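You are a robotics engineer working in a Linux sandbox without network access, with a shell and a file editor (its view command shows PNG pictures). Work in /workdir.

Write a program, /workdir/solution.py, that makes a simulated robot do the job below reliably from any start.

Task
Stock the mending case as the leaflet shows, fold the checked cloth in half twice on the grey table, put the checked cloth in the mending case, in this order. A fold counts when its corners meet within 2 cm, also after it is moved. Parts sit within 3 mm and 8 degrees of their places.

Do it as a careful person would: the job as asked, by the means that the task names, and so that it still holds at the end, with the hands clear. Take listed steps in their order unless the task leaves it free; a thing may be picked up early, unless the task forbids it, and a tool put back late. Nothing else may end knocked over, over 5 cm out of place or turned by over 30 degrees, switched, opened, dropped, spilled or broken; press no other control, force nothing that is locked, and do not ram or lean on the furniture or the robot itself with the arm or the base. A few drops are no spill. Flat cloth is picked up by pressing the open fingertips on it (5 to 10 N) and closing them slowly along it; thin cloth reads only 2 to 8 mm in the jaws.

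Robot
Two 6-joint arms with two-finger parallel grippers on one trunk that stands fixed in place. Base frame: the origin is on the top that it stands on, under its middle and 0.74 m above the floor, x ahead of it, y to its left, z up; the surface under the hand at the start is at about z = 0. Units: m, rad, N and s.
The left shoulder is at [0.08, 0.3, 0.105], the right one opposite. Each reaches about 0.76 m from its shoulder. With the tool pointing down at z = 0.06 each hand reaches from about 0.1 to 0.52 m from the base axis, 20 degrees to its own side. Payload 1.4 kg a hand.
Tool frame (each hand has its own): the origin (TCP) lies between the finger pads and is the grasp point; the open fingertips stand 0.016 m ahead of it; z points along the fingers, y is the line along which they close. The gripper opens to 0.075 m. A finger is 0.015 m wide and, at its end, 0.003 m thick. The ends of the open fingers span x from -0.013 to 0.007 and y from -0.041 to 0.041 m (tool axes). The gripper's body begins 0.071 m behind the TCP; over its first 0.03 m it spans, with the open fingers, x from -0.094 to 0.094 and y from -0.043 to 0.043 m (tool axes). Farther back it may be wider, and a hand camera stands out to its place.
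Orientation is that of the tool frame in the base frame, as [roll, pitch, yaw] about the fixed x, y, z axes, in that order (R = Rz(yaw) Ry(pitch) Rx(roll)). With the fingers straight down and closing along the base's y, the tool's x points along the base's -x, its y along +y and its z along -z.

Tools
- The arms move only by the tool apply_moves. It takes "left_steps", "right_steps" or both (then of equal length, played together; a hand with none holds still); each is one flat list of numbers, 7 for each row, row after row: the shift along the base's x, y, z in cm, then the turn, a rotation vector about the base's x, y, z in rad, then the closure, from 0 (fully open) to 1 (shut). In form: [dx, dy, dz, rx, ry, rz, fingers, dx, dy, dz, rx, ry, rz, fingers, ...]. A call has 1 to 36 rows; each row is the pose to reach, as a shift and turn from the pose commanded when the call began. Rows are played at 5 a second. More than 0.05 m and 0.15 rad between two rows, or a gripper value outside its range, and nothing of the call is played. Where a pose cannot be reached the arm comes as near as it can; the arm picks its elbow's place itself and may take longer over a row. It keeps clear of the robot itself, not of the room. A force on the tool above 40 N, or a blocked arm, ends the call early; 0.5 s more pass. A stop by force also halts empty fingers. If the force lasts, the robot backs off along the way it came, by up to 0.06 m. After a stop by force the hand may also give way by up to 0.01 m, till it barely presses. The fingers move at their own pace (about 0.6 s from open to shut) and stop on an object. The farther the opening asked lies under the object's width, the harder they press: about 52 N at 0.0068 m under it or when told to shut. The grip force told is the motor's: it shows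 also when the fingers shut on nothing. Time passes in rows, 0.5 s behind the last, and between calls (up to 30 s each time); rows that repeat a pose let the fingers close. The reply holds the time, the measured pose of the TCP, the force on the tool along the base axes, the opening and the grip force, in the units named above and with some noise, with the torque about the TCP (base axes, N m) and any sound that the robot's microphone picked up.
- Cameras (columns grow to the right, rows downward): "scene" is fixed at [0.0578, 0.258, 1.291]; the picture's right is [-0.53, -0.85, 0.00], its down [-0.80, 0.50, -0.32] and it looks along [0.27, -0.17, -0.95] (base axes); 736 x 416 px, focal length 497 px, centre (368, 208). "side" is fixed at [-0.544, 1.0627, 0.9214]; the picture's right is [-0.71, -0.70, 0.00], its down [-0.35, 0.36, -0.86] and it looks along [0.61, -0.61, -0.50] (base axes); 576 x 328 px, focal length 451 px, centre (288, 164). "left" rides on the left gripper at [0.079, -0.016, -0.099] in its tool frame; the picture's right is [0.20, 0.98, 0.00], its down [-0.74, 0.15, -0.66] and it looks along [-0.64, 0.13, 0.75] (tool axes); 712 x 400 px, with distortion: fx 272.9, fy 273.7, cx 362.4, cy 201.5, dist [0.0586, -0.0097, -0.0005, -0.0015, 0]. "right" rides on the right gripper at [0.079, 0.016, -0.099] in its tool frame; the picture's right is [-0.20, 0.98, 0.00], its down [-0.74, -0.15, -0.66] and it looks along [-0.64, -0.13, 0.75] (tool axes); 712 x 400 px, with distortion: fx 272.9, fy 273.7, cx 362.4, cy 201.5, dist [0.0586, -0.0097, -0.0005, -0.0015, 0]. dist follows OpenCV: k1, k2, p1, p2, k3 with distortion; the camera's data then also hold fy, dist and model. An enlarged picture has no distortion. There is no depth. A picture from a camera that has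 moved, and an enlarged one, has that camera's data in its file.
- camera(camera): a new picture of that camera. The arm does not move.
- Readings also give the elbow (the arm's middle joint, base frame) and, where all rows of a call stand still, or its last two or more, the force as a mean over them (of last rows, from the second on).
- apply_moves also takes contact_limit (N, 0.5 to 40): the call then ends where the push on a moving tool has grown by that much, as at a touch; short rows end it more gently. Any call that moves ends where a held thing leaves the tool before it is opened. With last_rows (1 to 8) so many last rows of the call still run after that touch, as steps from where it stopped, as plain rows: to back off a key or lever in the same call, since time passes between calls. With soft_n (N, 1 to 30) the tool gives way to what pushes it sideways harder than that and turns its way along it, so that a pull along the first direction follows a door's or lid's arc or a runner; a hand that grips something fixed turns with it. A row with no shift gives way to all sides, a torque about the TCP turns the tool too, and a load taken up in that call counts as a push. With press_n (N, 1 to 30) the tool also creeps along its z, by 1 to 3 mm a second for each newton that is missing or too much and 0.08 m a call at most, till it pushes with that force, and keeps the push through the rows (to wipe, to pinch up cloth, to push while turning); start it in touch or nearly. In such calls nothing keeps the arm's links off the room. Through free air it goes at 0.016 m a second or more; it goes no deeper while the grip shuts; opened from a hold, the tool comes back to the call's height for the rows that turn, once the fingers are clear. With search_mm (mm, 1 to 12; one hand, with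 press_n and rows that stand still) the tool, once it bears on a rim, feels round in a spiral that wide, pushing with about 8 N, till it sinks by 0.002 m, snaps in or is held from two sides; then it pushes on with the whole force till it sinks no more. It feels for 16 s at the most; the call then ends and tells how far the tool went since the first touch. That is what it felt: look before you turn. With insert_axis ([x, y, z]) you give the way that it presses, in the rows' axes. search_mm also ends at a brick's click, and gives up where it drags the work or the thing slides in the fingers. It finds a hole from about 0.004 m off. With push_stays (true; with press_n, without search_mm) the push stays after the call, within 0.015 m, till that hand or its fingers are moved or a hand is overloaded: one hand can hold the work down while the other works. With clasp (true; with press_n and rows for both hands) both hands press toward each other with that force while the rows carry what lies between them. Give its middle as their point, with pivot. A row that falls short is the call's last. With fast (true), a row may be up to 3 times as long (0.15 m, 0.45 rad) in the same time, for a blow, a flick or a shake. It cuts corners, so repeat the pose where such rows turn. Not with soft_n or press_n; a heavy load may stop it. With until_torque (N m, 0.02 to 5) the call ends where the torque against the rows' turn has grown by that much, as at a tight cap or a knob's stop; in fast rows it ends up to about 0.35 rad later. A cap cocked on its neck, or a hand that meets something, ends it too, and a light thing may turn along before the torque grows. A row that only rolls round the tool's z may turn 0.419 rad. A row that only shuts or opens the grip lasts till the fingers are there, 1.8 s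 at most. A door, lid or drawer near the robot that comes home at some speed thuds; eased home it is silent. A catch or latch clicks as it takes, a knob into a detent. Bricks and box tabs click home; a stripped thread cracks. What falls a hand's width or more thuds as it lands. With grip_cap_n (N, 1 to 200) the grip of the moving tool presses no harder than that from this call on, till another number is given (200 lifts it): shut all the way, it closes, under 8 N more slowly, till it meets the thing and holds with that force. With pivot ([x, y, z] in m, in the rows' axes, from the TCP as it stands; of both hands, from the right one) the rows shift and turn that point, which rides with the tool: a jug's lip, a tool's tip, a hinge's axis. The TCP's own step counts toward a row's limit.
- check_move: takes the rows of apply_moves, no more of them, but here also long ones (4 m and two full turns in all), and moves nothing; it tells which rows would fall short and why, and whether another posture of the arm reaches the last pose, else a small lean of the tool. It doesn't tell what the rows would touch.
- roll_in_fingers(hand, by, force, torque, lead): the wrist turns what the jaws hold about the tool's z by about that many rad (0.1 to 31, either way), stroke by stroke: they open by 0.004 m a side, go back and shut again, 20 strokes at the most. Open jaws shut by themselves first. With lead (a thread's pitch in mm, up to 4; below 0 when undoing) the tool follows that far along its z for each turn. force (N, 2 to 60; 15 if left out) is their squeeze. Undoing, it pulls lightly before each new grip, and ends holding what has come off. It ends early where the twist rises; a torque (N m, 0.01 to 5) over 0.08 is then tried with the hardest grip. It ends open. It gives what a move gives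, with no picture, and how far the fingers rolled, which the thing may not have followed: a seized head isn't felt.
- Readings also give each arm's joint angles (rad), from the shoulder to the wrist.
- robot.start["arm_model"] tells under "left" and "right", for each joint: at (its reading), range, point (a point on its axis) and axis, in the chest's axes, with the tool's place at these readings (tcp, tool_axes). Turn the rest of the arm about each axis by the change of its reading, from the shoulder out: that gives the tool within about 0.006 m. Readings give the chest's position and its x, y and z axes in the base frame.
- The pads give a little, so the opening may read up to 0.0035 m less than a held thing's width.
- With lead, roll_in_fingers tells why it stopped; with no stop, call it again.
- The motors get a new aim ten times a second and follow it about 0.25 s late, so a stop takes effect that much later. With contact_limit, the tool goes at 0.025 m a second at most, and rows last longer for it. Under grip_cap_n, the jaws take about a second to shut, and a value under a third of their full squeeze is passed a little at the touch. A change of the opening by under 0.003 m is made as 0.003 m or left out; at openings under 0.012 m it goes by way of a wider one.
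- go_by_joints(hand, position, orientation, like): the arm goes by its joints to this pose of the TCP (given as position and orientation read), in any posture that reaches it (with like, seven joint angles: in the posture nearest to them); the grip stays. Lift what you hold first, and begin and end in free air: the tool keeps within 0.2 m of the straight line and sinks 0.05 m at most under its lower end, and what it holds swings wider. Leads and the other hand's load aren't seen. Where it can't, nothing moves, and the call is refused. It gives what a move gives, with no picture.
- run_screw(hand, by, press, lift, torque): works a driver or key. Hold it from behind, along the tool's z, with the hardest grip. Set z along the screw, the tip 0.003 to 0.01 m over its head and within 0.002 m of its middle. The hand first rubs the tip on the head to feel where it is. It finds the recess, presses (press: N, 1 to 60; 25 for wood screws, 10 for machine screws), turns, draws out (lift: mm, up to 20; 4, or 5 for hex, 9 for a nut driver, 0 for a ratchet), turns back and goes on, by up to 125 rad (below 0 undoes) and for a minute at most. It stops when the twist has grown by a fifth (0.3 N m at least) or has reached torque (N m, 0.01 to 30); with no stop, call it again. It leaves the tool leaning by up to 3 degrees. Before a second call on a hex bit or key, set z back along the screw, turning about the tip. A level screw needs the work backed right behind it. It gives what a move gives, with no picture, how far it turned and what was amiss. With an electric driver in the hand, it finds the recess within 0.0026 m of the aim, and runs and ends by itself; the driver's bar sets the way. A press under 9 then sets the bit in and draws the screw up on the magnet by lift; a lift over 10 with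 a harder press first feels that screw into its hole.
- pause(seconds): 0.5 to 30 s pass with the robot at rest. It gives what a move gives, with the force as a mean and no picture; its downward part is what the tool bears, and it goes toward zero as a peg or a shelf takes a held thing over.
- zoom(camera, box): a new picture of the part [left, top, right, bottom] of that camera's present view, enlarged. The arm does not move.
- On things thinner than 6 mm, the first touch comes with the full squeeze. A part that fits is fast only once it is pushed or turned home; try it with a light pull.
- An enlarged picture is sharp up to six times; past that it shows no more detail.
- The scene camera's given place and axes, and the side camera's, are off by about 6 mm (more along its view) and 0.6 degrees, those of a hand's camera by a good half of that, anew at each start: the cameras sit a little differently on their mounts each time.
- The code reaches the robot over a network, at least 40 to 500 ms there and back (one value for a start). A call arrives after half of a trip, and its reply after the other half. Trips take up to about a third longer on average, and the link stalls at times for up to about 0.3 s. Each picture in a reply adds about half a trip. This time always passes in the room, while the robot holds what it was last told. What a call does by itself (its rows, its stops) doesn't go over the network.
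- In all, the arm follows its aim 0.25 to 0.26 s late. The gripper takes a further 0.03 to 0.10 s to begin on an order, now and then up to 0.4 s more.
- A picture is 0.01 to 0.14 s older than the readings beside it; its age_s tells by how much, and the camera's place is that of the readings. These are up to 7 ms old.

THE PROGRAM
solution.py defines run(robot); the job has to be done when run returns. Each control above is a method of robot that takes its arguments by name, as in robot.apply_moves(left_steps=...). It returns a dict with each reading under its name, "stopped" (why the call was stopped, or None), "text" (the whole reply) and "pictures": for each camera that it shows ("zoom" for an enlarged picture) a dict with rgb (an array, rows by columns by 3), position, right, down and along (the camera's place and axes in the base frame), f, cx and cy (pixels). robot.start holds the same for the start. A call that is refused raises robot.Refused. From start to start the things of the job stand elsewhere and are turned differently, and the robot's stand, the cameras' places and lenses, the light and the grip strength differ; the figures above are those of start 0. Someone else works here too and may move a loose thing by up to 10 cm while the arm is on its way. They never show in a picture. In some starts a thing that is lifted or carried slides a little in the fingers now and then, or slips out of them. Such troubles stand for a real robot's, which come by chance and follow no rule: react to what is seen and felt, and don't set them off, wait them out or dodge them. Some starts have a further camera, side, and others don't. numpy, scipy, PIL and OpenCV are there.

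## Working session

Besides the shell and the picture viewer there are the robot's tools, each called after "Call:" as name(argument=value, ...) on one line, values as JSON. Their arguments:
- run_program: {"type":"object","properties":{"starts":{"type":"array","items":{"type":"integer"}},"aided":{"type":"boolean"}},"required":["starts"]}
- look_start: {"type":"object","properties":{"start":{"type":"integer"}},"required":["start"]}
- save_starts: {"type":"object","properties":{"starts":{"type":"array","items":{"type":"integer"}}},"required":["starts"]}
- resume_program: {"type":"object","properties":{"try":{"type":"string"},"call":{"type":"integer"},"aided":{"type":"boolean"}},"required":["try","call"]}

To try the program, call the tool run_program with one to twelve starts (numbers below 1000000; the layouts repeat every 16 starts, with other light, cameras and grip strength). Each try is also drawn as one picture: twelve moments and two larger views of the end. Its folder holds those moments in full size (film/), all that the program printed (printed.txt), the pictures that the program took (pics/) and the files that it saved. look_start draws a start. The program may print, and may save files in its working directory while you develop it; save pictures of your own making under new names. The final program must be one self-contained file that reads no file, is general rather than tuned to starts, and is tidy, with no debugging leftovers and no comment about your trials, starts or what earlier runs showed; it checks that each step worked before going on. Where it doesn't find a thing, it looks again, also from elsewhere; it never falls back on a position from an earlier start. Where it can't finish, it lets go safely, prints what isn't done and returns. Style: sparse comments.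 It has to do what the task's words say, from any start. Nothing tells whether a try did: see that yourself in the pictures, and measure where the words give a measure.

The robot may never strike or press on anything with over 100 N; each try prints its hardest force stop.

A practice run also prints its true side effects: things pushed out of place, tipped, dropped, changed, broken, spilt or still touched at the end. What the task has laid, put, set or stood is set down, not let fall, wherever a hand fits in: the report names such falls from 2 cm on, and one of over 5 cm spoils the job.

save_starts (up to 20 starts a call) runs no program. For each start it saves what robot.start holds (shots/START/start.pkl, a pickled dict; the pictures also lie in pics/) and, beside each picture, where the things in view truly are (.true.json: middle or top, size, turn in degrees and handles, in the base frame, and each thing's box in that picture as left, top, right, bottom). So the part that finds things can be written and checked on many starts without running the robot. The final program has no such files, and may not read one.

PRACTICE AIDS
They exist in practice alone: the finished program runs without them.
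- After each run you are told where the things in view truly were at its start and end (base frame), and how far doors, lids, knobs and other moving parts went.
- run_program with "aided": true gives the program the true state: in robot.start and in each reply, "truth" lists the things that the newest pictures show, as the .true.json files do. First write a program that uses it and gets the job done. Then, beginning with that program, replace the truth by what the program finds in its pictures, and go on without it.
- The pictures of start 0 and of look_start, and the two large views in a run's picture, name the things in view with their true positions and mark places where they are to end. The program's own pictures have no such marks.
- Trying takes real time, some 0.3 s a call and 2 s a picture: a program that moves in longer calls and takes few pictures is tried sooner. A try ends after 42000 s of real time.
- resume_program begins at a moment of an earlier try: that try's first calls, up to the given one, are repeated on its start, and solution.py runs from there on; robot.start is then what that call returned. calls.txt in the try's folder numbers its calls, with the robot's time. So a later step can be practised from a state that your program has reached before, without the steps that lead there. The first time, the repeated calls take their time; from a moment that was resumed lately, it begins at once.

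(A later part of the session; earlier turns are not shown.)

Call:
run_program(starts=[400,406,414,401,404,409,405,412,415,403,408,410], aided=true)

```text
start 400: the program ran to its end; ended at 498 s after 287 calls; force stops 0; side effects: none; picture: runs/216_start400/film.png
truly, at the start (base frame, m): cotton spool middle [0.608, -0.289, 0.017], turned -85.0 degrees; cotton spool middle [0.57, -0.341, 0.017], turned -99.0 degrees; cotton spool middle [0.171, -0.197, 0.017], turned 55.0 degrees; cotton spool middle [0.337, -0.315, 0.017], turned 88.0 degrees; cotton spool middle [0.617, -0.213, 0.017], turned -111.0 degrees; pin pot middle [0.293, -0.381, 0.013], turned 149.0 degrees; thimble middle [0.333, -0.47, 0.011], turned -112.0 degrees; needle tube middle [0.398, -0.299, 0.031], turned 33.0 degrees; tape measure middle [0.475, -0.467, 0.008], turned -158.0 degrees; checked cloth middle [0.386, 0.232, 0.001], its own corners [[0.227, 0.417, 0.002], [0.205, 0.084, 0.001], [0.536, 0.055, 0.001], [0.559, 0.388, 0.001]], 100% lying open; grey table top [0.348, 0.08, 0.0], turned -90.0 degrees; mending case top [0.441, -0.142, 0.005], turned -90.0 degrees; mending case middle [0.398, -0.142, 0.017], turned -90.0 degrees; mending kit leaflet middle [0.647, 0.203, 0.143], turned -90.0 degrees
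truly, at the end (base frame, m): cotton spool middle [0.608, -0.289, 0.017], turned -85.0 degrees; cotton spool middle [0.57, -0.341, 0.017], turned -99.0 degrees; cotton spool middle [0.171, -0.197, 0.017], turned 55.0 degrees; cotton spool middle [0.337, -0.315, 0.017], turned 88.0 degrees; cotton spool middle [0.617, -0.213, 0.017], turned -111.0 degrees; pin pot middle [0.293, -0.381, 0.013], turned 149.0 degrees; thimble middle [0.333, -0.47, 0.011], turned -112.0 degrees; needle tube middle [0.398, -0.299, 0.031], turned 33.0 degrees; tape measure middle [0.475, -0.467, 0.008], turned -158.0 degrees; checked cloth middle [0.447, -0.136, 0.009], its own corners [[0.361, -0.066, 0.013], [0.367, -0.056, 0.006], [0.367, -0.054, 0.007], [0.368, -0.062, 0.011]], 27% lying open; grey table top [0.348, 0.08, 0.0], turned -90.0 degrees; mending case top [0.441, -0.142, 0.005], turned -90.0 degrees; mending case middle [0.398, -0.142, 0.017], turned -90.0 degrees

start 406: the program ran to its end; ended at 451 s after 271 calls; force stops 0; side effects: none; picture: runs/216_start406/film.png
truly, at the start (base frame, m): cotton spool middle [0.381, -0.362, 0.017], turned -148.0 degrees; cotton spool middle [0.199, -0.219, 0.017], turned 176.0 degrees; cotton spool middle [0.358, -0.48, 0.017], turned -150.0 degrees; cotton spool middle [0.137, -0.377, 0.017], turned 28.0 degrees; cotton spool middle [0.444, -0.449, 0.017], turned 179.0 degrees; pin pot middle [0.237, -0.303, 0.013], turned 19.0 degrees; thimble middle [0.129, -0.243, 0.011], turned -41.0 degrees; needle tube middle [0.496, -0.3, 0.031], turned -67.0 degrees; tape measure middle [0.555, -0.318, 0.008], turned -37.0 degrees; checked cloth middle [0.4, 0.235, 0.001], its own corners [[0.222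, 0.401, 0.002], [0.237, 0.067, 0.001], [0.569, 0.076, 0.001], [0.554, 0.409, 0.001]], 100% lying open; grey table top [0.348, 0.08, 0.0], turned -90.0 degrees; mending case top [0.441, -0.142, 0.005], turned -90.0 degrees; mending case middle [0.398, -0.142, 0.017], turned -90.0 degrees; mending kit leaflet middle [0.666, 0.253, 0.143], turned -89.0 degrees
truly, at the end (base frame, m): cotton spool middle [0.381, -0.362, 0.017], turned -148.0 degrees; cotton spool middle [0.199, -0.219, 0.017], turned 176.0 degrees; cotton spool middle [0.358, -0.48, 0.017], turned -150.0 degrees; cotton spool middle [0.137, -0.377, 0.017], turned 28.0 degrees; cotton spool middle [0.444, -0.449, 0.017], turned 179.0 degrees; pin pot middle [0.237, -0.303, 0.013], turned 19.0 degrees; thimble middle [0.129, -0.243, 0.011], turned -41.0 degrees; needle tube middle [0.496, -0.3, 0.031], turned -67.0 degrees; tape measure middle [0.555, -0.318, 0.008], turned -37.0 degrees; checked cloth middle [0.455, -0.145, 0.011], its own corners [[0.372, -0.059, 0.015], [0.38, -0.079, 0.006], [0.38, -0.073, 0.007], [0.379, -0.055, 0.008]], 27% lying open; grey table top [0.348, 0.08, 0.0], turned -90.0 degrees; mending case top [0.441, -0.142, 0.005], turned -90.0 degrees; mending case middle [0.398, -0.142, 0.017], turned -90.0 degrees; mending kit leaflet middle [0.666, 0.253, 0.143], turned -89.0 degrees

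start 414: the program ran to its end; ended at 437 s after 279 calls; force stops 0; side effects: none; picture: runs/216_start414/film.png
truly, at the start (base frame, m): cotton spool middle [0.465, -0.314, 0.017], turned 29.0 degrees; cotton spool middle [0.592, -0.308, 0.017], turned -33.0 degrees; cotton spool middle [0.27, -0.454, 0.017], turned 60.0 degrees; cotton spool middle [0.146, -0.342, 0.017], turned 137.0 degrees; cotton spool middle [0.273, -0.372, 0.017], turned 65.0 degrees; pin pot middle [0.342, -0.43, 0.013], turned 57.0 degrees; thimble middle [0.162, -0.124, 0.011], turned 9.0 degrees; needle tube middle [0.473, -0.396, 0.031], turned -18.0 degrees; tape measure middle [0.331, -0.327, 0.008], turned -177.0 degrees; checked cloth middle [0.369, 0.211, 0.001], its own corners [[0.194, 0.38, 0.002], [0.203, 0.046, 0.001], [0.536, 0.049, 0.001], [0.526, 0.383, 0.001]], 100% lying open; grey table top [0.348, 0.08, 0.0], turned -90.0 degrees; mending case top [0.441, -0.142, 0.005], turned -90.0 degrees; mending case middle [0.398, -0.142, 0.017], turned -90.0 degrees; mending kit leaflet middle [0.674, 0.284, 0.143], turned -91.0 degrees
truly, at the end (base frame, m): cotton spool middle [0.465, -0.314, 0.017], turned 29.0 degrees; cotton spool middle [0.592, -0.308, 0.017], turned -33.0 degrees; cotton spool middle [0.27, -0.454, 0.017], turned 60.0 degrees; cotton spool middle [0.146, -0.342, 0.017], turned 137.0 degrees; cotton spool middle [0.273, -0.372, 0.017], turned 65.0 degrees; pin pot middle [0.342, -0.43, 0.013], turned 57.0 degrees; thimble middle [0.162, -0.124, 0.011], turned 9.0 degrees; needle tube middle [0.473, -0.396, 0.031], turned -18.0 degrees; tape measure middle [0.331, -0.327, 0.008], turned -177.0 degrees; checked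 cloth middle [0.436, -0.144, 0.009], its own corners [[0.356, -0.074, 0.017], [0.357, -0.065, 0.006], [0.358, -0.063, 0.007], [0.355, -0.068, 0.009]], 26% lying open; grey table top [0.348, 0.08, 0.0], turned -90.0 degrees; mending case top [0.441, -0.142, 0.005], turned -90.0 degrees

start 401: the program ran to its end; ended at 364 s after 259 calls; force stops 0; side effects: none; picture: runs/216_start401/film.png
truly, at the start (base frame, m): cotton spool middle [0.13, -0.549, 0.017], turned 121.0 degrees; cotton spool middle [0.202, -0.575, 0.017], turned -163.0 degrees; cotton spool middle [0.37, -0.457, 0.017], turned -91.0 degrees; cotton spool middle [0.022, -0.419, 0.017], turned 75.0 degrees; cotton spool middle [0.473, -0.537, 0.017], turned 107.0 degrees; pin pot middle [0.28, -0.479, 0.013], turned 41.0 degrees; thimble middle [0.557, -0.437, 0.011], turned 62.0 degrees; needle tube middle [0.431, -0.588, 0.031], turned 64.0 degrees; tape measure middle [0.617, -0.387, 0.008], turned 70.0 degrees; checked cloth middle [0.334, 0.078, 0.001], its own corners [[0.124, 0.201, 0.002], [0.21, -0.121, 0.001], [0.533, -0.041, 0.001], [0.446, 0.281, 0.001]], 100% lying open; grey table top [0.298, -0.07, 0.0], turned -90.0 degrees; mending case top [0.391, -0.292, 0.005], turned -90.0 degrees; mending case middle [0.348, -0.292, 0.017], turned -90.0 degrees; mending kit leaflet middle [0.614, 0.014, 0.143], turned -91.0 degrees
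truly, at the end (base frame, m): cotton spool middle [0.13, -0.549, 0.017], turned 121.0 degrees; cotton spool middle [0.202, -0.575, 0.017], turned -163.0 degrees; cotton spool middle [0.37, -0.457, 0.017], turned -91.0 degrees; cotton spool middle [0.022, -0.419, 0.017], turned 75.0 degrees; cotton spool middle [0.473, -0.537, 0.017], turned 107.0 degrees; pin pot middle [0.28, -0.479, 0.013], turned 41.0 degrees; thimble middle [0.557, -0.437, 0.011], turned 62.0 degrees; needle tube middle [0.431, -0.588, 0.031], turned 64.0 degrees; tape measure middle [0.617, -0.387, 0.008], turned 70.0 degrees; checked cloth middle [0.402, -0.291, 0.009], its own corners [[0.319, -0.218, 0.019], [0.327, -0.216, 0.006], [0.33, -0.205, 0.008], [0.323, -0.205, 0.016]], 28% lying open; grey table top [0.298, -0.07, 0.0], turned -90.0 degrees; mending case top [0.391, -0.292, 0.005], turned -90.0 degrees; mending kit leaflet middle [0.614, 0.014, 0.143], turned -91.0 degrees; mending case middle [0.348, -0.292, 0.017], turned -90.0 degrees

start 404: the program ran to its end; ended at 434 s after 261 calls; force stops 0; side effects: none; picture: runs/216_start404/film.png
truly, at the start (base frame, m): cotton spool middle [0.238, -0.55, 0.017], turned -22.0 degrees; cotton spool middle [0.297, -0.564, 0.017], turned -26.0 degrees; cotton spool middle [0.179, -0.671, 0.017], turned -90.0 degrees; cotton spool middle [0.074, -0.525, 0.017], turned -172.0 degrees; cotton spool middle [0.421, -0.557, 0.017], turned 168.0 degrees; pin pot middle [0.36, -0.617, 0.013], turned -133.0 degrees; thimble middle [0.366, -0.712, 0.011], turned -142.0 degrees; needle tube middle [0.007, -0.447, 0.031], turned -57.0 degrees; tape measure middle [0.113, -0.59, 0.008], turned 7.0 degrees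; checked cloth middle [0.284, -0.082, 0.001], its own corners [[0.092, 0.068, 0.002], [0.136, -0.263, 0.001], [0.466, -0.226, 0.001], [0.423, 0.105, 0.001]], 100% lying open; grey table top [0.298, -0.17, 0.0], turned -90.0 degrees; mending case top [0.391, -0.392, 0.005], turned -90.0 degrees; mending case middle [0.348, -0.392, 0.017], turned -90.0 degrees; mending kit leaflet middle [0.611, -0.083, 0.143], turned -89.0 degrees
truly, at the end (base frame, m): cotton spool middle [0.238, -0.55, 0.017], turned -22.0 degrees; cotton spool middle [0.297, -0.564, 0.017], turned -26.0 degrees; cotton spool middle [0.179, -0.671, 0.017], turned -90.0 degrees; cotton spool middle [0.074, -0.525, 0.017], turned -172.0 degrees; cotton spool middle [0.421, -0.557, 0.017], turned 168.0 degrees; pin pot middle [0.36, -0.617, 0.013], turned -133.0 degrees; thimble middle [0.366, -0.712, 0.011], turned -142.0 degrees; needle tube middle [0.007, -0.447, 0.031], turned -57.0 degrees; tape measure middle [0.113, -0.59, 0.008], turned 7.0 degrees; checked cloth middle [0.396, -0.39, 0.01], its own corners [[0.317, -0.302, 0.014], [0.331, -0.308, 0.006], [0.334, -0.307, 0.007], [0.331, -0.294, 0.009]], 27% lying open; grey table top [0.298, -0.17, 0.0], turned -90.0 degrees; mending case top [0.391, -0.392, 0.005], turned -90.0 degrees; mending kit leaflet middle [0.611, -0.083, 0.143], turned -89.0 degrees; mending case middle [0.348, -0.392, 0.017], turned -90.0 degrees

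start 409: the program ran to its end; ended at 367 s after 247 calls; force stops 0; side effects: none; picture: runs/216_start409/film.png
truly, at the start (base frame, m): cotton spool middle [0.367, -0.557, 0.017], turned -92.0 degrees; cotton spool middle [0.422, -0.606, 0.017], turned 103.0 degrees; cotton spool middle [0.454, -0.67, 0.017], turned 170.0 degrees; cotton spool middle [0.14, -0.508, 0.017], turned 2.0 degrees; cotton spool middle [0.188, -0.489, 0.017], turned 12.0 degrees; pin pot middle [0.661, -0.443, 0.013], turned 84.0 degrees; thimble middle [0.395, -0.515, 0.011], turned 91.0 degrees; needle tube middle [0.45, -0.559, 0.031], turned -173.0 degrees; tape measure middle [0.298, -0.525, 0.008], turned -175.0 degrees; checked cloth middle [0.336, 0.042, 0.001], its own corners [[0.105, 0.118, 0.002], [0.256, -0.179, 0.001], [0.555, -0.034, 0.001], [0.404, 0.264, 0.001]], 100% lying open; grey table top [0.348, -0.12, 0.0], turned -90.0 degrees; mending case top [0.441, -0.342, 0.005], turned -90.0 degrees; mending kit leaflet middle [0.66, 0.069, 0.143], turned -92.0 degrees; mending case middle [0.398, -0.342, 0.017], turned -90.0 degrees
truly, at the end (base frame, m): cotton spool middle [0.367, -0.557, 0.017], turned -92.0 degrees; cotton spool middle [0.422, -0.606, 0.017], turned 103.0 degrees; cotton spool middle [0.454, -0.67, 0.017], turned 170.0 degrees; cotton spool middle [0.14, -0.508, 0.017], turned 2.0 degrees; cotton spool middle [0.188, -0.489, 0.017], turned 12.0 degrees; pin pot middle [0.661, -0.443, 0.013], turned 84.0 degrees; thimble middle [0.395, -0.515, 0.011], turned 91.0 degrees; needle tube middle [0.45, -0.559, 0.031], turned -173.0 degrees; tape measure middle [0.298, -0.525, 0.008], turned -175.0 degrees; checked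 cloth middle [0.459, -0.346, 0.01], its own corners [[0.38, -0.266, 0.011], [0.392, -0.26, 0.006], [0.394, -0.261, 0.008], [0.393, -0.255, 0.01]], 26% lying open; grey table top [0.348, -0.12, 0.0], turned -90.0 degrees; mending case top [0.441, -0.342, 0.005], turned -90.0 degrees; mending case middle [0.398, -0.342, 0.017], turned -90.0 degrees

start 405: the program ran to its end; ended at 510 s after 347 calls; force stops 0; side effects: none; picture: runs/216_start405/film.png
truly, at the start (base frame, m): cotton spool middle [0.391, -0.34, 0.017], turned 119.0 degrees; cotton spool middle [0.42, -0.41, 0.017], turned 96.0 degrees; cotton spool middle [0.271, -0.38, 0.017], turned 52.0 degrees; cotton spool middle [0.318, -0.478, 0.017], turned -21.0 degrees; cotton spool middle [0.153, -0.262, 0.017], turned 86.0 degrees; pin pot middle [0.335, -0.321, 0.013], turned 126.0 degrees; thimble middle [0.583, -0.333, 0.011], turned 71.0 degrees; needle tube middle [0.445, -0.316, 0.031], turned 153.0 degrees; tape measure middle [0.223, -0.44, 0.008], turned 131.0 degrees; checked cloth middle [0.365, 0.21, 0.001], its own corners [[0.146, 0.317, 0.002], [0.257, 0.003, 0.001], [0.572, 0.107, 0.001], [0.461, 0.422, 0.001]], 100% lying open; mending case top [0.441, -0.142, 0.005], turned -90.0 degrees; mending case middle [0.398, -0.142, 0.017], turned -90.0 degrees; mending kit leaflet middle [0.662, 0.301, 0.143], turned -94.0 degrees
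truly, at the end (base frame, m): cotton spool middle [0.391, -0.34, 0.017], turned 119.0 degrees; cotton spool middle [0.42, -0.41, 0.017], turned 96.0 degrees; cotton spool middle [0.271, -0.38, 0.017], turned 52.0 degrees; cotton spool middle [0.318, -0.478, 0.017], turned -21.0 degrees; cotton spool middle [0.153, -0.262, 0.017], turned 86.0 degrees; pin pot middle [0.335, -0.321, 0.013], turned 126.0 degrees; thimble middle [0.583, -0.333, 0.011], turned 71.0 degrees; needle tube middle [0.445, -0.316, 0.031], turned 153.0 degrees; tape measure middle [0.223, -0.44, 0.008], turned 131.0 degrees; checked cloth middle [0.447, -0.151, 0.01], its own corners [[0.371, -0.059, 0.014], [0.38, -0.065, 0.006], [0.384, -0.067, 0.008], [0.389, -0.052, 0.01]], 26% lying open; grey table top [0.348, 0.08, 0.0], turned -90.0 degrees; mending case top [0.441, -0.142, 0.005], turned -90.0 degrees; mending case middle [0.398, -0.142, 0.017], turned -90.0 degrees

start 412: the program ran to its end; ended at 455 s after 272 calls; force stops 0; side effects: none; picture: runs/216_start412/film.png
truly, at the start (base frame, m): cotton spool middle [0.262, -0.296, 0.017], turned -46.0 degrees; cotton spool middle [0.373, -0.397, 0.017], turned -142.0 degrees; cotton spool middle [0.131, -0.433, 0.017], turned -128.0 degrees; cotton spool middle [0.579, -0.356, 0.017], turned -25.0 degrees; cotton spool middle [0.436, -0.303, 0.017], turned 135.0 degrees; pin pot middle [0.485, -0.388, 0.013], turned 57.0 degrees; thimble middle [0.306, -0.489, 0.011], turned -143.0 degrees; needle tube middle [0.636, -0.378, 0.031], turned 104.0 degrees; tape measure middle [0.141, -0.214, 0.008], turned 153.0 degrees; checked cloth middle [0.353, 0.18, 0.001], its own corners [[0.157, 0.325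, 0.002], [0.21, -0.005, 0.001], [0.539, 0.041, 0.001], [0.487, 0.37, 0.001]], 100% lying open; grey table top [0.348, 0.08, 0.0], turned -90.0 degrees; mending case top [0.441, -0.142, 0.005], turned -90.0 degrees; mending case middle [0.398, -0.142, 0.017], turned -90.0 degrees; mending kit leaflet middle [0.664, 0.196, 0.143], turned -93.0 degrees
truly, at the end (base frame, m): cotton spool middle [0.262, -0.296, 0.017], turned -46.0 degrees; cotton spool middle [0.373, -0.397, 0.017], turned -142.0 degrees; cotton spool middle [0.131, -0.433, 0.017], turned -128.0 degrees; cotton spool middle [0.579, -0.356, 0.017], turned -25.0 degrees; cotton spool middle [0.436, -0.303, 0.017], turned 135.0 degrees; pin pot middle [0.485, -0.388, 0.013], turned 57.0 degrees; thimble middle [0.306, -0.489, 0.011], turned -143.0 degrees; needle tube middle [0.636, -0.378, 0.031], turned 104.0 degrees; tape measure middle [0.141, -0.214, 0.008], turned 153.0 degrees; checked cloth middle [0.447, -0.157, 0.01], its own corners [[0.355, -0.084, 0.011], [0.368, -0.093, 0.006], [0.369, -0.09, 0.007], [0.364, -0.071, 0.008]], 28% lying open; grey table top [0.348, 0.08, 0.0], turned -90.0 degrees; mending case top [0.441, -0.142, 0.005], turned -90.0 degrees; mending case middle [0.398, -0.142, 0.017], turned -90.0 degrees; mending kit leaflet middle [0.664, 0.196, 0.143], turned -93.0 degrees

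start 415: the program ran to its end; ended at 605 s after 335 calls; force stops 0; side effects: none; picture: runs/216_start415/film.png
truly, at the start (base frame, m): cotton spool middle [0.34, -0.462, 0.017], turned 42.0 degrees; cotton spool middle [0.438, -0.356, 0.017], turned 110.0 degrees; cotton spool middle [0.577, -0.315, 0.017], turned -36.0 degrees; cotton spool middle [0.215, -0.371, 0.017], turned 172.0 degrees; cotton spool middle [0.581, -0.475, 0.017], turned 101.0 degrees; pin pot middle [0.191, -0.281, 0.013], turned -2.0 degrees; thimble middle [0.186, -0.18, 0.011], turned -105.0 degrees; tape measure middle [0.149, -0.461, 0.008], turned -81.0 degrees; checked cloth middle [0.335, 0.195, 0.001], its own corners [[0.136, 0.335, 0.002], [0.197, 0.007, 0.001], [0.525, 0.061, 0.001], [0.464, 0.389, 0.001]], 100% lying open; grey table top [0.348, 0.08, 0.0], turned -90.0 degrees; mending case top [0.441, -0.142, 0.005], turned -90.0 degrees; mending case middle [0.398, -0.142, 0.017], turned -90.0 degrees; mending kit leaflet middle [0.659, 0.2, 0.143], turned -88.0 degrees
truly, at the end (base frame, m): cotton spool middle [0.34, -0.462, 0.017], turned 42.0 degrees; cotton spool middle [0.438, -0.356, 0.017], turned 110.0 degrees; cotton spool middle [0.577, -0.315, 0.017], turned -36.0 degrees; cotton spool middle [0.215, -0.371, 0.017], turned 172.0 degrees; cotton spool middle [0.581, -0.475, 0.017], turned 101.0 degrees; pin pot middle [0.191, -0.281, 0.013], turned -2.0 degrees; thimble middle [0.186, -0.18, 0.011], turned -105.0 degrees; needle tube middle [0.269, -0.467, 0.031], turned -115.0 degrees; tape measure middle [0.149, -0.461, 0.008], turned -81.0 degrees; checked cloth middle [0.458, -0.151, 0.009], its own corners [[0.379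, -0.07, 0.013], [0.387, -0.062, 0.007], [0.392, -0.066, 0.008], [0.395, -0.056, 0.009]], 27% lying open; grey table top [0.348, 0.08, 0.0], turned -90.0 degrees; mending case top [0.441, -0.142, 0.005], turned -90.0 degrees; mending case middle [0.398, -0.142, 0.017], turned -90.0 degrees; mending kit leaflet middle [0.659, 0.2, 0.143], turned -88.0 degrees

start 403: the program ran to its end; ended at 885 s after 678 calls; force stops 0; side effects: none; picture: runs/216_start403/film.png
truly, at the start (base frame, m): cotton spool middle [0.429, -0.584, 0.017], turned 102.0 degrees; cotton spool middle [0.557, -0.492, 0.017], turned -61.0 degrees; cotton spool middle [0.473, -0.566, 0.017], turned -85.0 degrees; cotton spool middle [-0.007, -0.446, 0.017], turned 120.0 degrees; cotton spool middle [0.31, -0.71, 0.017], turned 102.0 degrees; pin pot middle [0.603, -0.441, 0.013], turned -161.0 degrees; thimble middle [0.214, -0.69, 0.011], turned 23.0 degrees; needle tube middle [0.584, -0.56, 0.031], turned -131.0 degrees; tape measure middle [0.243, -0.606, 0.008], turned 13.0 degrees; checked cloth middle [0.323, -0.017, 0.001], its own corners [[0.105, 0.092, 0.002], [0.213, -0.224, 0.001], [0.529, -0.122, 0.001], [0.421, 0.194, 0.001]], 100% lying open; grey table top [0.298, -0.17, 0.0], turned -90.0 degrees; mending case top [0.391, -0.392, 0.005], turned -90.0 degrees; mending kit leaflet middle [0.614, 0.011, 0.143], turned -91.0 degrees; mending case middle [0.348, -0.392, 0.017], turned -90.0 degrees
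truly, at the end (base frame, m): cotton spool middle [0.429, -0.584, 0.017], turned 102.0 degrees; cotton spool middle [0.557, -0.492, 0.017], turned -61.0 degrees; cotton spool middle [0.473, -0.566, 0.017], turned -85.0 degrees; cotton spool middle [-0.007, -0.446, 0.017], turned 120.0 degrees; cotton spool middle [0.31, -0.71, 0.017], turned 102.0 degrees; pin pot middle [0.603, -0.441, 0.013], turned -161.0 degrees; thimble middle [0.214, -0.69, 0.011], turned 23.0 degrees; needle tube middle [0.584, -0.56, 0.031], turned -131.0 degrees; tape measure middle [0.243, -0.606, 0.008], turned 13.0 degrees; checked cloth middle [0.297, 0.001, 0.002], its own corners [[0.466, -0.072, 0.007], [0.136, -0.08, 0.001], [0.138, -0.085, 0.002], [0.455, -0.06, 0.008]], 52% lying open; grey table top [0.298, -0.17, 0.0], turned -90.0 degrees; mending case top [0.391, -0.392, 0.005], turned -90.0 degrees; mending kit leaflet middle [0.614, 0.011, 0.143], turned -91.0 degrees; mending case middle [0.348, -0.392, 0.017], turned -90.0 degrees

start 408: the program ran to its end; ended at 521 s after 292 calls; force stops 0; side effects: none; picture: runs/216_start408/film.png
truly, at the start (base frame, m): cotton spool middle [0.224, -0.436, 0.017], turned 161.0 degrees; cotton spool middle [0.141, -0.548, 0.017], turned 29.0 degrees; cotton spool middle [0.245, -0.538, 0.017], turned 99.0 degrees; cotton spool middle [0.599, -0.375, 0.017], turned 159.0 degrees; cotton spool middle [0.349, -0.529, 0.017], turned -36.0 degrees; pin pot middle [0.399, -0.422, 0.013], turned 82.0 degrees; thimble middle [0.494, -0.403, 0.011], turned -43.0 degrees; needle tube middle [0.197, -0.478, 0.031], turned 24.0 degrees; tape measure middle [0.031, -0.447, 0.008], turned 172.0 degrees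; checked cloth middle [0.335, 0.129, 0.001], its own corners [[0.145, 0.28, 0.002], [0.186, -0.051, 0.001], [0.516, -0.016, 0.001], [0.475, 0.315, 0.001]], 100% lying open; grey table top [0.298, -0.02, 0.0], turned -90.0 degrees; mending case top [0.391, -0.242, 0.005], turned -90.0 degrees; mending kit leaflet middle [0.611, 0.156, 0.143], turned -86.0 degrees; mending case middle [0.348, -0.242, 0.017], turned -90.0 degrees
truly, at the end (base frame, m): cotton spool middle [0.224, -0.436, 0.017], turned 161.0 degrees; cotton spool middle [0.141, -0.548, 0.017], turned 29.0 degrees; cotton spool middle [0.245, -0.538, 0.017], turned 99.0 degrees; cotton spool middle [0.599, -0.375, 0.017], turned 159.0 degrees; cotton spool middle [0.349, -0.529, 0.017], turned -36.0 degrees; pin pot middle [0.399, -0.422, 0.013], turned 82.0 degrees; thimble middle [0.494, -0.403, 0.011], turned -43.0 degrees; needle tube middle [0.197, -0.478, 0.031], turned 24.0 degrees; tape measure middle [0.031, -0.447, 0.008], turned 172.0 degrees; checked cloth middle [0.412, -0.254, 0.014], its own corners [[0.406, -0.283, 0.038], [0.337, -0.184, 0.006], [0.337, -0.179, 0.008], [0.336, -0.171, 0.018]], 25% lying open; grey table top [0.298, -0.02, 0.0], turned -90.0 degrees; mending case top [0.391, -0.242, 0.005], turned -90.0 degrees; mending kit leaflet middle [0.611, 0.156, 0.143], turned -86.0 degrees

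start 410: the program ran to its end; ended at 873 s after 675 calls; force stops 0; side effects: none; picture: runs/216_start410/film.png
truly, at the start (base frame, m): cotton spool middle [0.123, -0.439, 0.017], turned -124.0 degrees; cotton spool middle [0.41, -0.429, 0.017], turned -116.0 degrees; cotton spool middle [0.235, -0.405, 0.017], turned 1.0 degrees; cotton spool middle [0.623, -0.323, 0.017], turned -165.0 degrees; cotton spool middle [0.309, -0.442, 0.017], turned -82.0 degrees; pin pot middle [0.337, -0.519, 0.013], turned -90.0 degrees; thimble middle [0.503, -0.441, 0.011], turned 87.0 degrees; needle tube middle [0.338, -0.589, 0.031], turned 54.0 degrees; tape measure middle [0.554, -0.508, 0.008], turned -115.0 degrees; checked cloth middle [0.332, 0.099, 0.001], its own corners [[0.164, 0.275, 0.002], [0.159, -0.059, 0.001], [0.492, -0.07, 0.001], [0.496, 0.264, 0.001]], 100% lying open; grey table top [0.348, -0.02, 0.0], turned -90.0 degrees; mending case top [0.441, -0.242, 0.005], turned -90.0 degrees; mending kit leaflet middle [0.666, 0.09, 0.143], turned -88.0 degrees; mending case middle [0.398, -0.242, 0.017], turned -90.0 degrees
truly, at the end (base frame, m): cotton spool middle [0.123, -0.439, 0.017], turned -124.0 degrees; cotton spool middle [0.41, -0.429, 0.017], turned -116.0 degrees; cotton spool middle [0.235, -0.405, 0.017], turned 1.0 degrees; cotton spool middle [0.623, -0.323, 0.017], turned -165.0 degrees; cotton spool middle [0.309, -0.442, 0.017], turned -82.0 degrees; pin pot middle [0.337, -0.519, 0.013], turned -90.0 degrees; thimble middle [0.503, -0.441, 0.011], turned 87.0 degrees; needle tube middle [0.338, -0.589, 0.031], turned 54.0 degrees; tape measure middle [0.554, -0.508, 0.008], turned -115.0 degrees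; checked cloth middle [0.29, 0.08, 0.002], its own corners [[0.447, -0.011, 0.008], [0.121, 0.013, 0.001], [0.127, 0.004, 0.003], [0.445, 0.005, 0.009]], 51% lying open; grey table top [0.348, -0.02, 0.0], turned -90.0 degrees; mending case top [0.441, -0.242, 0.005], turned -90.0 degrees; mending kit leaflet middle [0.666, 0.09, 0.143], turned -88.0 degrees; mending case middle [0.398, -0.242, 0.017], turned -90.0 degrees
```

```bash
cd /workdir; python3 t208.py '216_' | cut -c1-230; python3 t230.py '216_' | grep -v "^216/\(403\|410\) \([3-9]\|1[0-9]\)" | cut -c1-220; grep -H "TROUBLE\|CRASH" runs/216_*/log.txt | cut -c1-110 | awk 'NR%3==1'; for s in 403 410 408 405 415; do echo $s $(sed -n '/STATE ready2/,$p' runs/216_start$s/log.txt | grep -o "GAP.*" | head -5); done; python3 t238.py high '216_'
```

```text
216/401  L1  h 0.06 top21 fb  1 | c0  -3, -2, 11 c3 -13,-10,  9 c2 -10, -3 | pre30  -6,  4 21  -5,  0 | M 19  20
216/404  L4  h 0.07 top25 fb -1 | c0  -3,-14,  4 c3 -15, -8,  0 c2  -2, -2 | pre30  -7,  2 21  -5, -1 | M 17  19
216/409  L9  h 0.05 top26 fb  0 | c0   3,-10,  6 c3 -10, -6,  1 c2  -4, -2 | pre30  -7,  2 21  -6, -2 | M 15  17
216/400  L0  h 0.22 top30 fb  1 | c0   4, -2,  7 c3  -1,  0,  5 c2  -6, -2 | pre30  -5,  3 21  -5, -2 | M 10  15
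216/405  L5  h 0.21 top39 fb  2 | c0  -8, -3,  6 c3 -20, -5,  1 c2  -1, -1 | pre30  -7,  2 21  -5,  1 | M 21  20
216/406  L6  h 0.21 top39 fb  2 | c0  -5,  4, 11 c3 -19, -3,  4 c2  -5, -1 | pre30  -5,  4 21  -4, -1 | M 20  24
216/412  L12 h 0.21 top27 fb  1 | c0 -12, -6,  7 c3 -24, -3,  0 c2  -4,  1 | pre30  -5,  3 21  -5, -1 | M 24  22
216/415  L15 h 0.23 top22 fb -2 | c0   1,-12,  6 c3 -13,  0,  0 c2  -2, -1 | pre30  -5,  2 21  -4, -1 | M 20  22
216/400 0 tip  13, 21 z 1 30   5,  3 z 3 | tip  18,  2 L  14, -3 c0  24,  2 c3  18,  8 c1  -5, -1 c2  -3,  1 | up c0  -3,-23  -2 c3  -3,-14  15 gap 2.8 
216/401 0 tip  15, 26 z 2 30   6,  4 z 3 | tip  20,  2 L  11, -1 c0  26,  8 c3  24,  6 c1  -5,  5 c2  -7,  5 | up c0  -6,-21  -5 c3  -3,-18  12 gap 3.2 
216/403 0 tip  12, 27 z 2 30   7,  3 z 3 | tip  20, -1 L  -3, -0 c0  27,  6 c3  18,  3 c1  -3,  1 c2  -4,  1 | up c0  -1,-20   7 c3  -2,-21   7 gap 2.9 
216/403 1 tip  -1, 21 z18 30  -2, -1 z27 | tip   0,  0 L  -3, -0 c0   0,  0 c3   0,  0 c1   0,  0 c2   0,  0 | up c0  -0,-21   7 c3  -1,-22   8 gap 2.9 
216/403 2 tip   0, 21 z17 30  -1, -1 z26 | tip   0,  0 L  -1, -0 c0   0,  0 c3   0,  0 c1   0,  0 c2   0,  0 | up c0  -0,-20   7 c3  -1,-21   7 gap 2.9 
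216/404 0 tip  15, 23 z 2 30   7,  2 z 3 | tip  16,  2 L  12, -0 c0  26, 19 c3  19, 18 c1  -5, -1 c2  -8, -2 | up c0  -1, -8  12 c3  -1, -6  23 gap 3.1 
216/405 0 tip  14, 25 z 1 30   7,  3 z 3 | tip  20,  3 L  13, -3 c0  28, 12 c3  20, 15 c1  -7,  3 c2  -9,  2 | up c0  -1,-17  10 c3  -2,-12  23 gap 2.4 
216/406 0 tip  14, 24 z 0 30   5,  4 z 4 | tip  22,  4 L  16, -1 c0  30,  5 c3  24, 12 c1  -3,  4 c2  -4,  4 | up c0  -3,-22  -5 c3  -1,-11  13 gap 2.9 
216/408 0 tip  13, 21 z-0 30   7,  0 z 3 | tip  20,  5 L  13, -1 c0  25,  9 c3  19, 10 c1  -4,  3 c2  -5,  3 | up c0  -3,-17   3 c3  -2,-17  -1 gap 2.4 
216/409 0 tip  13, 24 z 1 30   7,  2 z 3 | tip  16,  2 L  16, -0 c0  23, 15 c3  16, 13 c1  -3,  1 c2  -5,  1 | up c0  -2,-13   3 c3  -2,-13  16 gap 2.7 
216/410 0 tip  15, 25 z 2 30   6,  3 z 3 | tip  18,  2 L  13, -1 c0  27, 12 c3  18, 11 c1  -5,  4 c2  -7,  2 | up c0  -3,-15   8 c3  -2,-13  23 gap 2.9 
216/410 1 tip   1, 15 z19 30  -0,  1 z43 | tip   0,  0 L  -2, -0 c0   0,  0 c3   0,  0 c1   0,  0 c2   0,  0 | up c0  -2,-16   9 c3  -2,-14  24 gap 2.7 
216/410 2 tip   2, 15 z19 30   1,  2 z44 | tip   0,  0 L  -2,  1 c0   0,  0 c3   0,  0 c1   0,  0 c2   0,  0 | up c0  -2,-15   8 c3  -1,-13  23 gap 2.7 
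216/412 0 tip  13, 28 z 2 30   5,  3 z 3 | tip  18,  4 L  13, -3 c0  26, 24 c3  19, 18 c1  -9, 11 c2 -10, 13 | up c0  -1, -9   8 c3  -1,-13  23 gap 2.7 
216/414 0 tip  12, 21 z 1 30   6,  4 z 4 | tip  20,  3 L  17, -2 c0  24, 16 c3  20,  8 c1  -4,  2 c2  -6,  3 | up c0  -2,-12   7 c3  -1,-14  12 gap 2.1 
216/415 0 tip  13, 23 z 0 30   5,  2 z 3 | tip  18,  1 L  14, -1 c0  25, 14 c3  21,  8 c1  -3,  4 c2  -4,  5 | up c0  -2,-10   8 c3  -1,-14  16 gap 2.1 
runs/216_start403/log.txt:199 291s  TROUBLE the fingers did not catch the cloth [('persist', 2668), ('fold_twi
runs/216_start403/log.txt:558 740s  TROUBLE the fingers did not catch the cloth [('persist', 2668), ('fold_twi
runs/216_start410/log.txt:208 298s  TROUBLE the fingers did not catch the cloth [('persist', 2668), ('fold_twi
runs/216_start410/log.txt:555 725s  TROUBLE the fingers did not catch the cloth [('persist', 2668), ('fold_twi
runs/216_start414/log.txt:197 307s  TROUBLE the right arm fell short [('persist', 2668), ('fold_twice', 2554),
403 GAP 0.0 2.9 GAP 0.0 2.9 GAP 0.0 2.9 GAP 0.0 2.9 GAP 0.0 2.7
410 GAP 0.0 2.9 GAP 0.0 2.7 GAP 0.0 2.7 GAP 0.0 2.7 GAP 0.0 2.5
408 GAP 2.6 2.4 GAP 3.1 GAP 3.1 room [0.013]
405 GAP 1.6 2.4 GAP 4.0 GAP 4.0 room [0.0123]
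415 GAP 1.7 2.1 GAP 3.4 GAP 3.4 room [0.0123]
n 8 y x w top M mvx mvy gap: mean [151.83  12.81 168.88  28.62  18.22  13.53  -1.63   2.06] sd [3.86 1.21 3.15 6.54 3.9  1.54 1.3  0.34]
corr with top [-0.51  0.24 -0.91  1.    0.12  0.42 -0.35  0.22]
corr with M [ 0.58  0.37  0.21  0.12  1.   -0.24 -0.24 -0.12]
```

View /workdir/v/a.png

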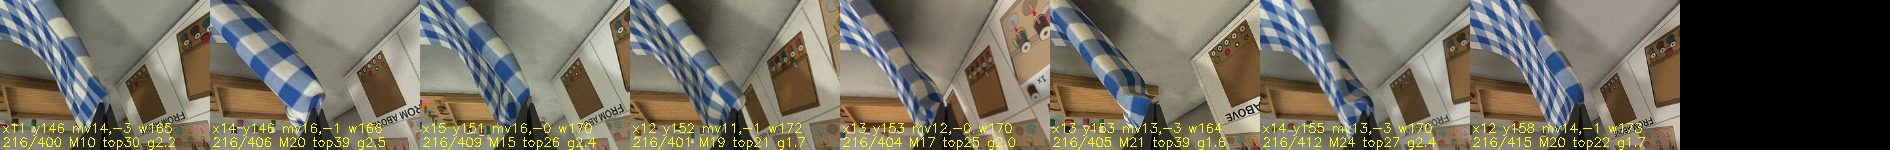

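```bash
cd /workdir; grep "TROUBLE" -B7 runs/216_start414/log.txt | cut -c1-330; sed -n '/STATE ready2/,/STATE slid/p' runs/216_start408/log.txt | grep "now\|NOTE\|GAP\|cloth" | cut -c1-170; for s in 414 415 405 406 412 400; do grep -h "now \(low\|down\)" runs/216_start$s/log.txt | tail -2 | cut -c1-120; done
```

```text
195 304s  now wide 240,54,24 231,49,1 227,47,3 233,53,27 | 208,193,15 242,69,13
195 304s  TIGHT l ['make', 'let_go', 'draw_off', 'carry'] 211 [0.19 0.18 0.04] own -10 range 0.18
196 306s  move l 10  [189.7 198.4  34.9] F [2.3, 1.4, -2.3] gap 0.0203 0.0 left hand out of reach, approached as far as the arm can: row 4 (row 4: the arm would meet the robot's body; short by 0.005 m and 0.017 rad)
196 306s  move r 10  [226.   53.7  35.1] F [0.2, 1.0, -1.9] gap 0.0201 0.1 left hand out of reach, approached as far as the arm can: row 4 (row 4: the arm would meet the robot's body; short by 0.005 m and 0.017 rad)
196 306s  TIGHT l ['make', 'let_go', 'draw_off', 'carry'] 211 [0.18 0.18 0.04] own -3 range 0.22
197 307s  move l 7  [189.7 198.3  34.9] F [2.2, 0.5, -1.9] gap 0.0203 0.0 left hand out of reach, approached as far as the arm can: row 1 (row 1: the arm would meet the robot's body; short by 0.005 m and 0.0 rad)
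197 307s  move r 7  [226.1  53.9  41.8] F [0.5, 0.1, -2.3] gap 0.0201 0.1 left hand out of reach, approached as far as the arm can: row 1 (row 1: the arm would meet the robot's body; short by 0.005 m and 0.0 rad)
197 307s  TROUBLE the right arm fell short [('persist', 2668), ('fold_twice', 2554), ('fold', 2546), ('make', 2379), ('let_go', 2147), ('draw_off', 2155), ('carry', 1349), ('play', 1340)]
142 288s  NOTE width 167.4
147 299s  now pressed 440,16,1 107,14,1 101,13,3 433,16,3 | 423,169,2 427,37,-0
147 299s  NOTE lean pressed 64.5 69.5
151 301s  now loaded 440,15,1 107,14,1 101,13,3 433,15,3 | 420,169,1 423,38,-0
151 301s  NOTE lean loaded 61.1 68.2
153 306s  now shut 415,25,6 111,17,1 106,16,3 414,26,4 | 410,168,0 407,42,0
153 306s  NOTE lean shut 73.1 106.5
156 312s  GAP 2.6 2.4
158 313s  NOTE behind 0.0
159 313s  now checked 412,25,34 111,17,1 106,16,3 411,25,30 | 400,164,37 409,42,31
162 317s  NOTE aside -22.1 -0.0003
163 317s  now lift 411,24,72 121,12,1 116,11,3 410,24,69 | 396,165,76 408,41,69
167 322s  now high 500,73,67 256,-4,1 248,-7,2 451,24,168 | 449,167,167 450,40,169
171 328s  now low 448,91,3 256,-4,1 248,-7,2 367,25,73 | 364,167,79 365,40,72
175 328s  NOTE heading 0.2497
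180 340s  NOTE heading 0.2797
182 340s  NOTE roll -57.8 -0.2284 landing -17.7 8.8
183 340s  now pull 376,80,45 255,-4,1 248,-7,2 303,12,25 | 267,151,26 298,27,23
187 350s  NOTE heading 0.2997
188 350s  NOTE roll -37.9 0.1477 landing -21.9 -6.7
189 350s  now pull 351,76,42 256,-4,1 248,-7,2 283,8,24 | 246,146,25 278,22,23
193 358s  NOTE heading 0.2897
194 358s  NOTE roll -24.3 -0.628 landing -26.9 -4.3
195 358s  now pull 336,77,41 255,-4,1 248,-7,2 270,5,24 | 235,144,27 266,19,23
198 367s  now down 331,77,40 256,-4,1 248,-7,2 272,6,13 | 236,144,16 267,19,12
203 370s  now wide 333,77,40 256,-4,1 248,-7,2 273,8,30 | 235,145,15 267,19,11
205 374s  now open 333,77,40 256,-4,1 248,-7,3 253,2,20 | 212,141,53 243,10,51
213 386s  now open 340,87,39 270,0,1 263,-3,3 260,0,15 | 230,146,51 260,38,46
230 412s  now open 345,97,39 273,12,1 266,9,3 258,5,12 | 271,25,46 493,-232,150
235 420s  cloth sheet [314. 104.] 0.26 [163. 178.] 0.90 | 351,94,39 279,9,1 272,6,3 264,2,12 | max 117 0.047 0.26
240 430s  NOTE case moved 0.7175
251 455s  cloth sheet [373.  28.] -1.44 [166. 175.] 0.92 | 372,-10,38 293,81,1 291,87,3 288,96,11 | max 18 0.044 0.26
156 257s  now low 375,105,80 244,56,1 241,54,3 373,103,85 | 349,232,80 375,114,71
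190 301s  now down 244,66,23 231,49,1 227,47,3 242,64,28 | 211,190,18 244,73,15
173 325s  now low 376,109,79 247,64,1 245,62,3 374,106,86 | 345,247,79 376,117,70
207 381s  now down 247,78,21 228,61,1 226,60,3 245,75,28 | 217,215,16 248,84,13
185 297s  now low 374,106,84 263,53,1 261,51,3 369,112,94 | 344,238,77 374,120,72
218 335s  now down 267,63,28 257,46,1 256,45,3 261,67,38 | 230,194,15 267,76,16
150 267s  now low 384,91,72 265,60,1 261,58,3 373,103,85 | 348,228,79 375,112,71
177 305s  now down 284,66,18 265,60,1 260,58,3 271,77,31 | 240,201,18 274,85,17
155 278s  now low 373,114,82 272,61,1 268,61,2 368,113,96 | 348,236,78 375,121,73
182 314s  now down 284,84,27 273,61,1 269,61,2 279,83,40 | 257,207,18 286,93,18
157 282s  now low 382,90,73 248,63,1 242,61,3 375,100,87 | 347,231,78 376,112,72
184 322s  now down 262,59,15 245,54,1 240,52,2 253,68,29 | 231,200,17 254,80,14
```

```bash
cd /workdir; cat > t239.py <<'E'
"""t239.py RUN/START...: left views at pressed, shut, checked, lift, high, low"""
import sys,re
from devlib import *
rows=[]
for nm in sys.argv[1:]:
    name=nm.replace('/','_start'); t=open(f'runs/{name}/log.txt').read(); t=t[t.index('STATE ready2'):]; ims=[]; VV=runviews(name)
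    for word in ('ready2','pressed','shut','checked','high','low'):
        m=re.findall(rf'(\d+) \d+s +now {word} (.*)',t)
        n=int(m[0][0]) if m else int(re.findall(r'\n(\d+) ',t)[0]) if word=='ready2' else n
        V=[v for v in VV if v['camera']=='left' and v['n']>n]
        im=cv2.imread(V[0]['file'])[0:240,190:540]; im=cv2.resize(np.clip(im*(200/np.percentile(im,98)),0,255).astype(np.uint8),(310,212)); cv2.putText(im,f'{nm} {word}',(2,205),0,.42,(0,255,255),1); ims.append(im)
    rows.append(np.hstack(ims))
cv2.imwrite('v/a.png',np.vstack(rows))
E
python3 t239.py 216/406 216/405 213/414 216/408 216/403 216/412 216/409 216/400
```

```text
(no output)
```

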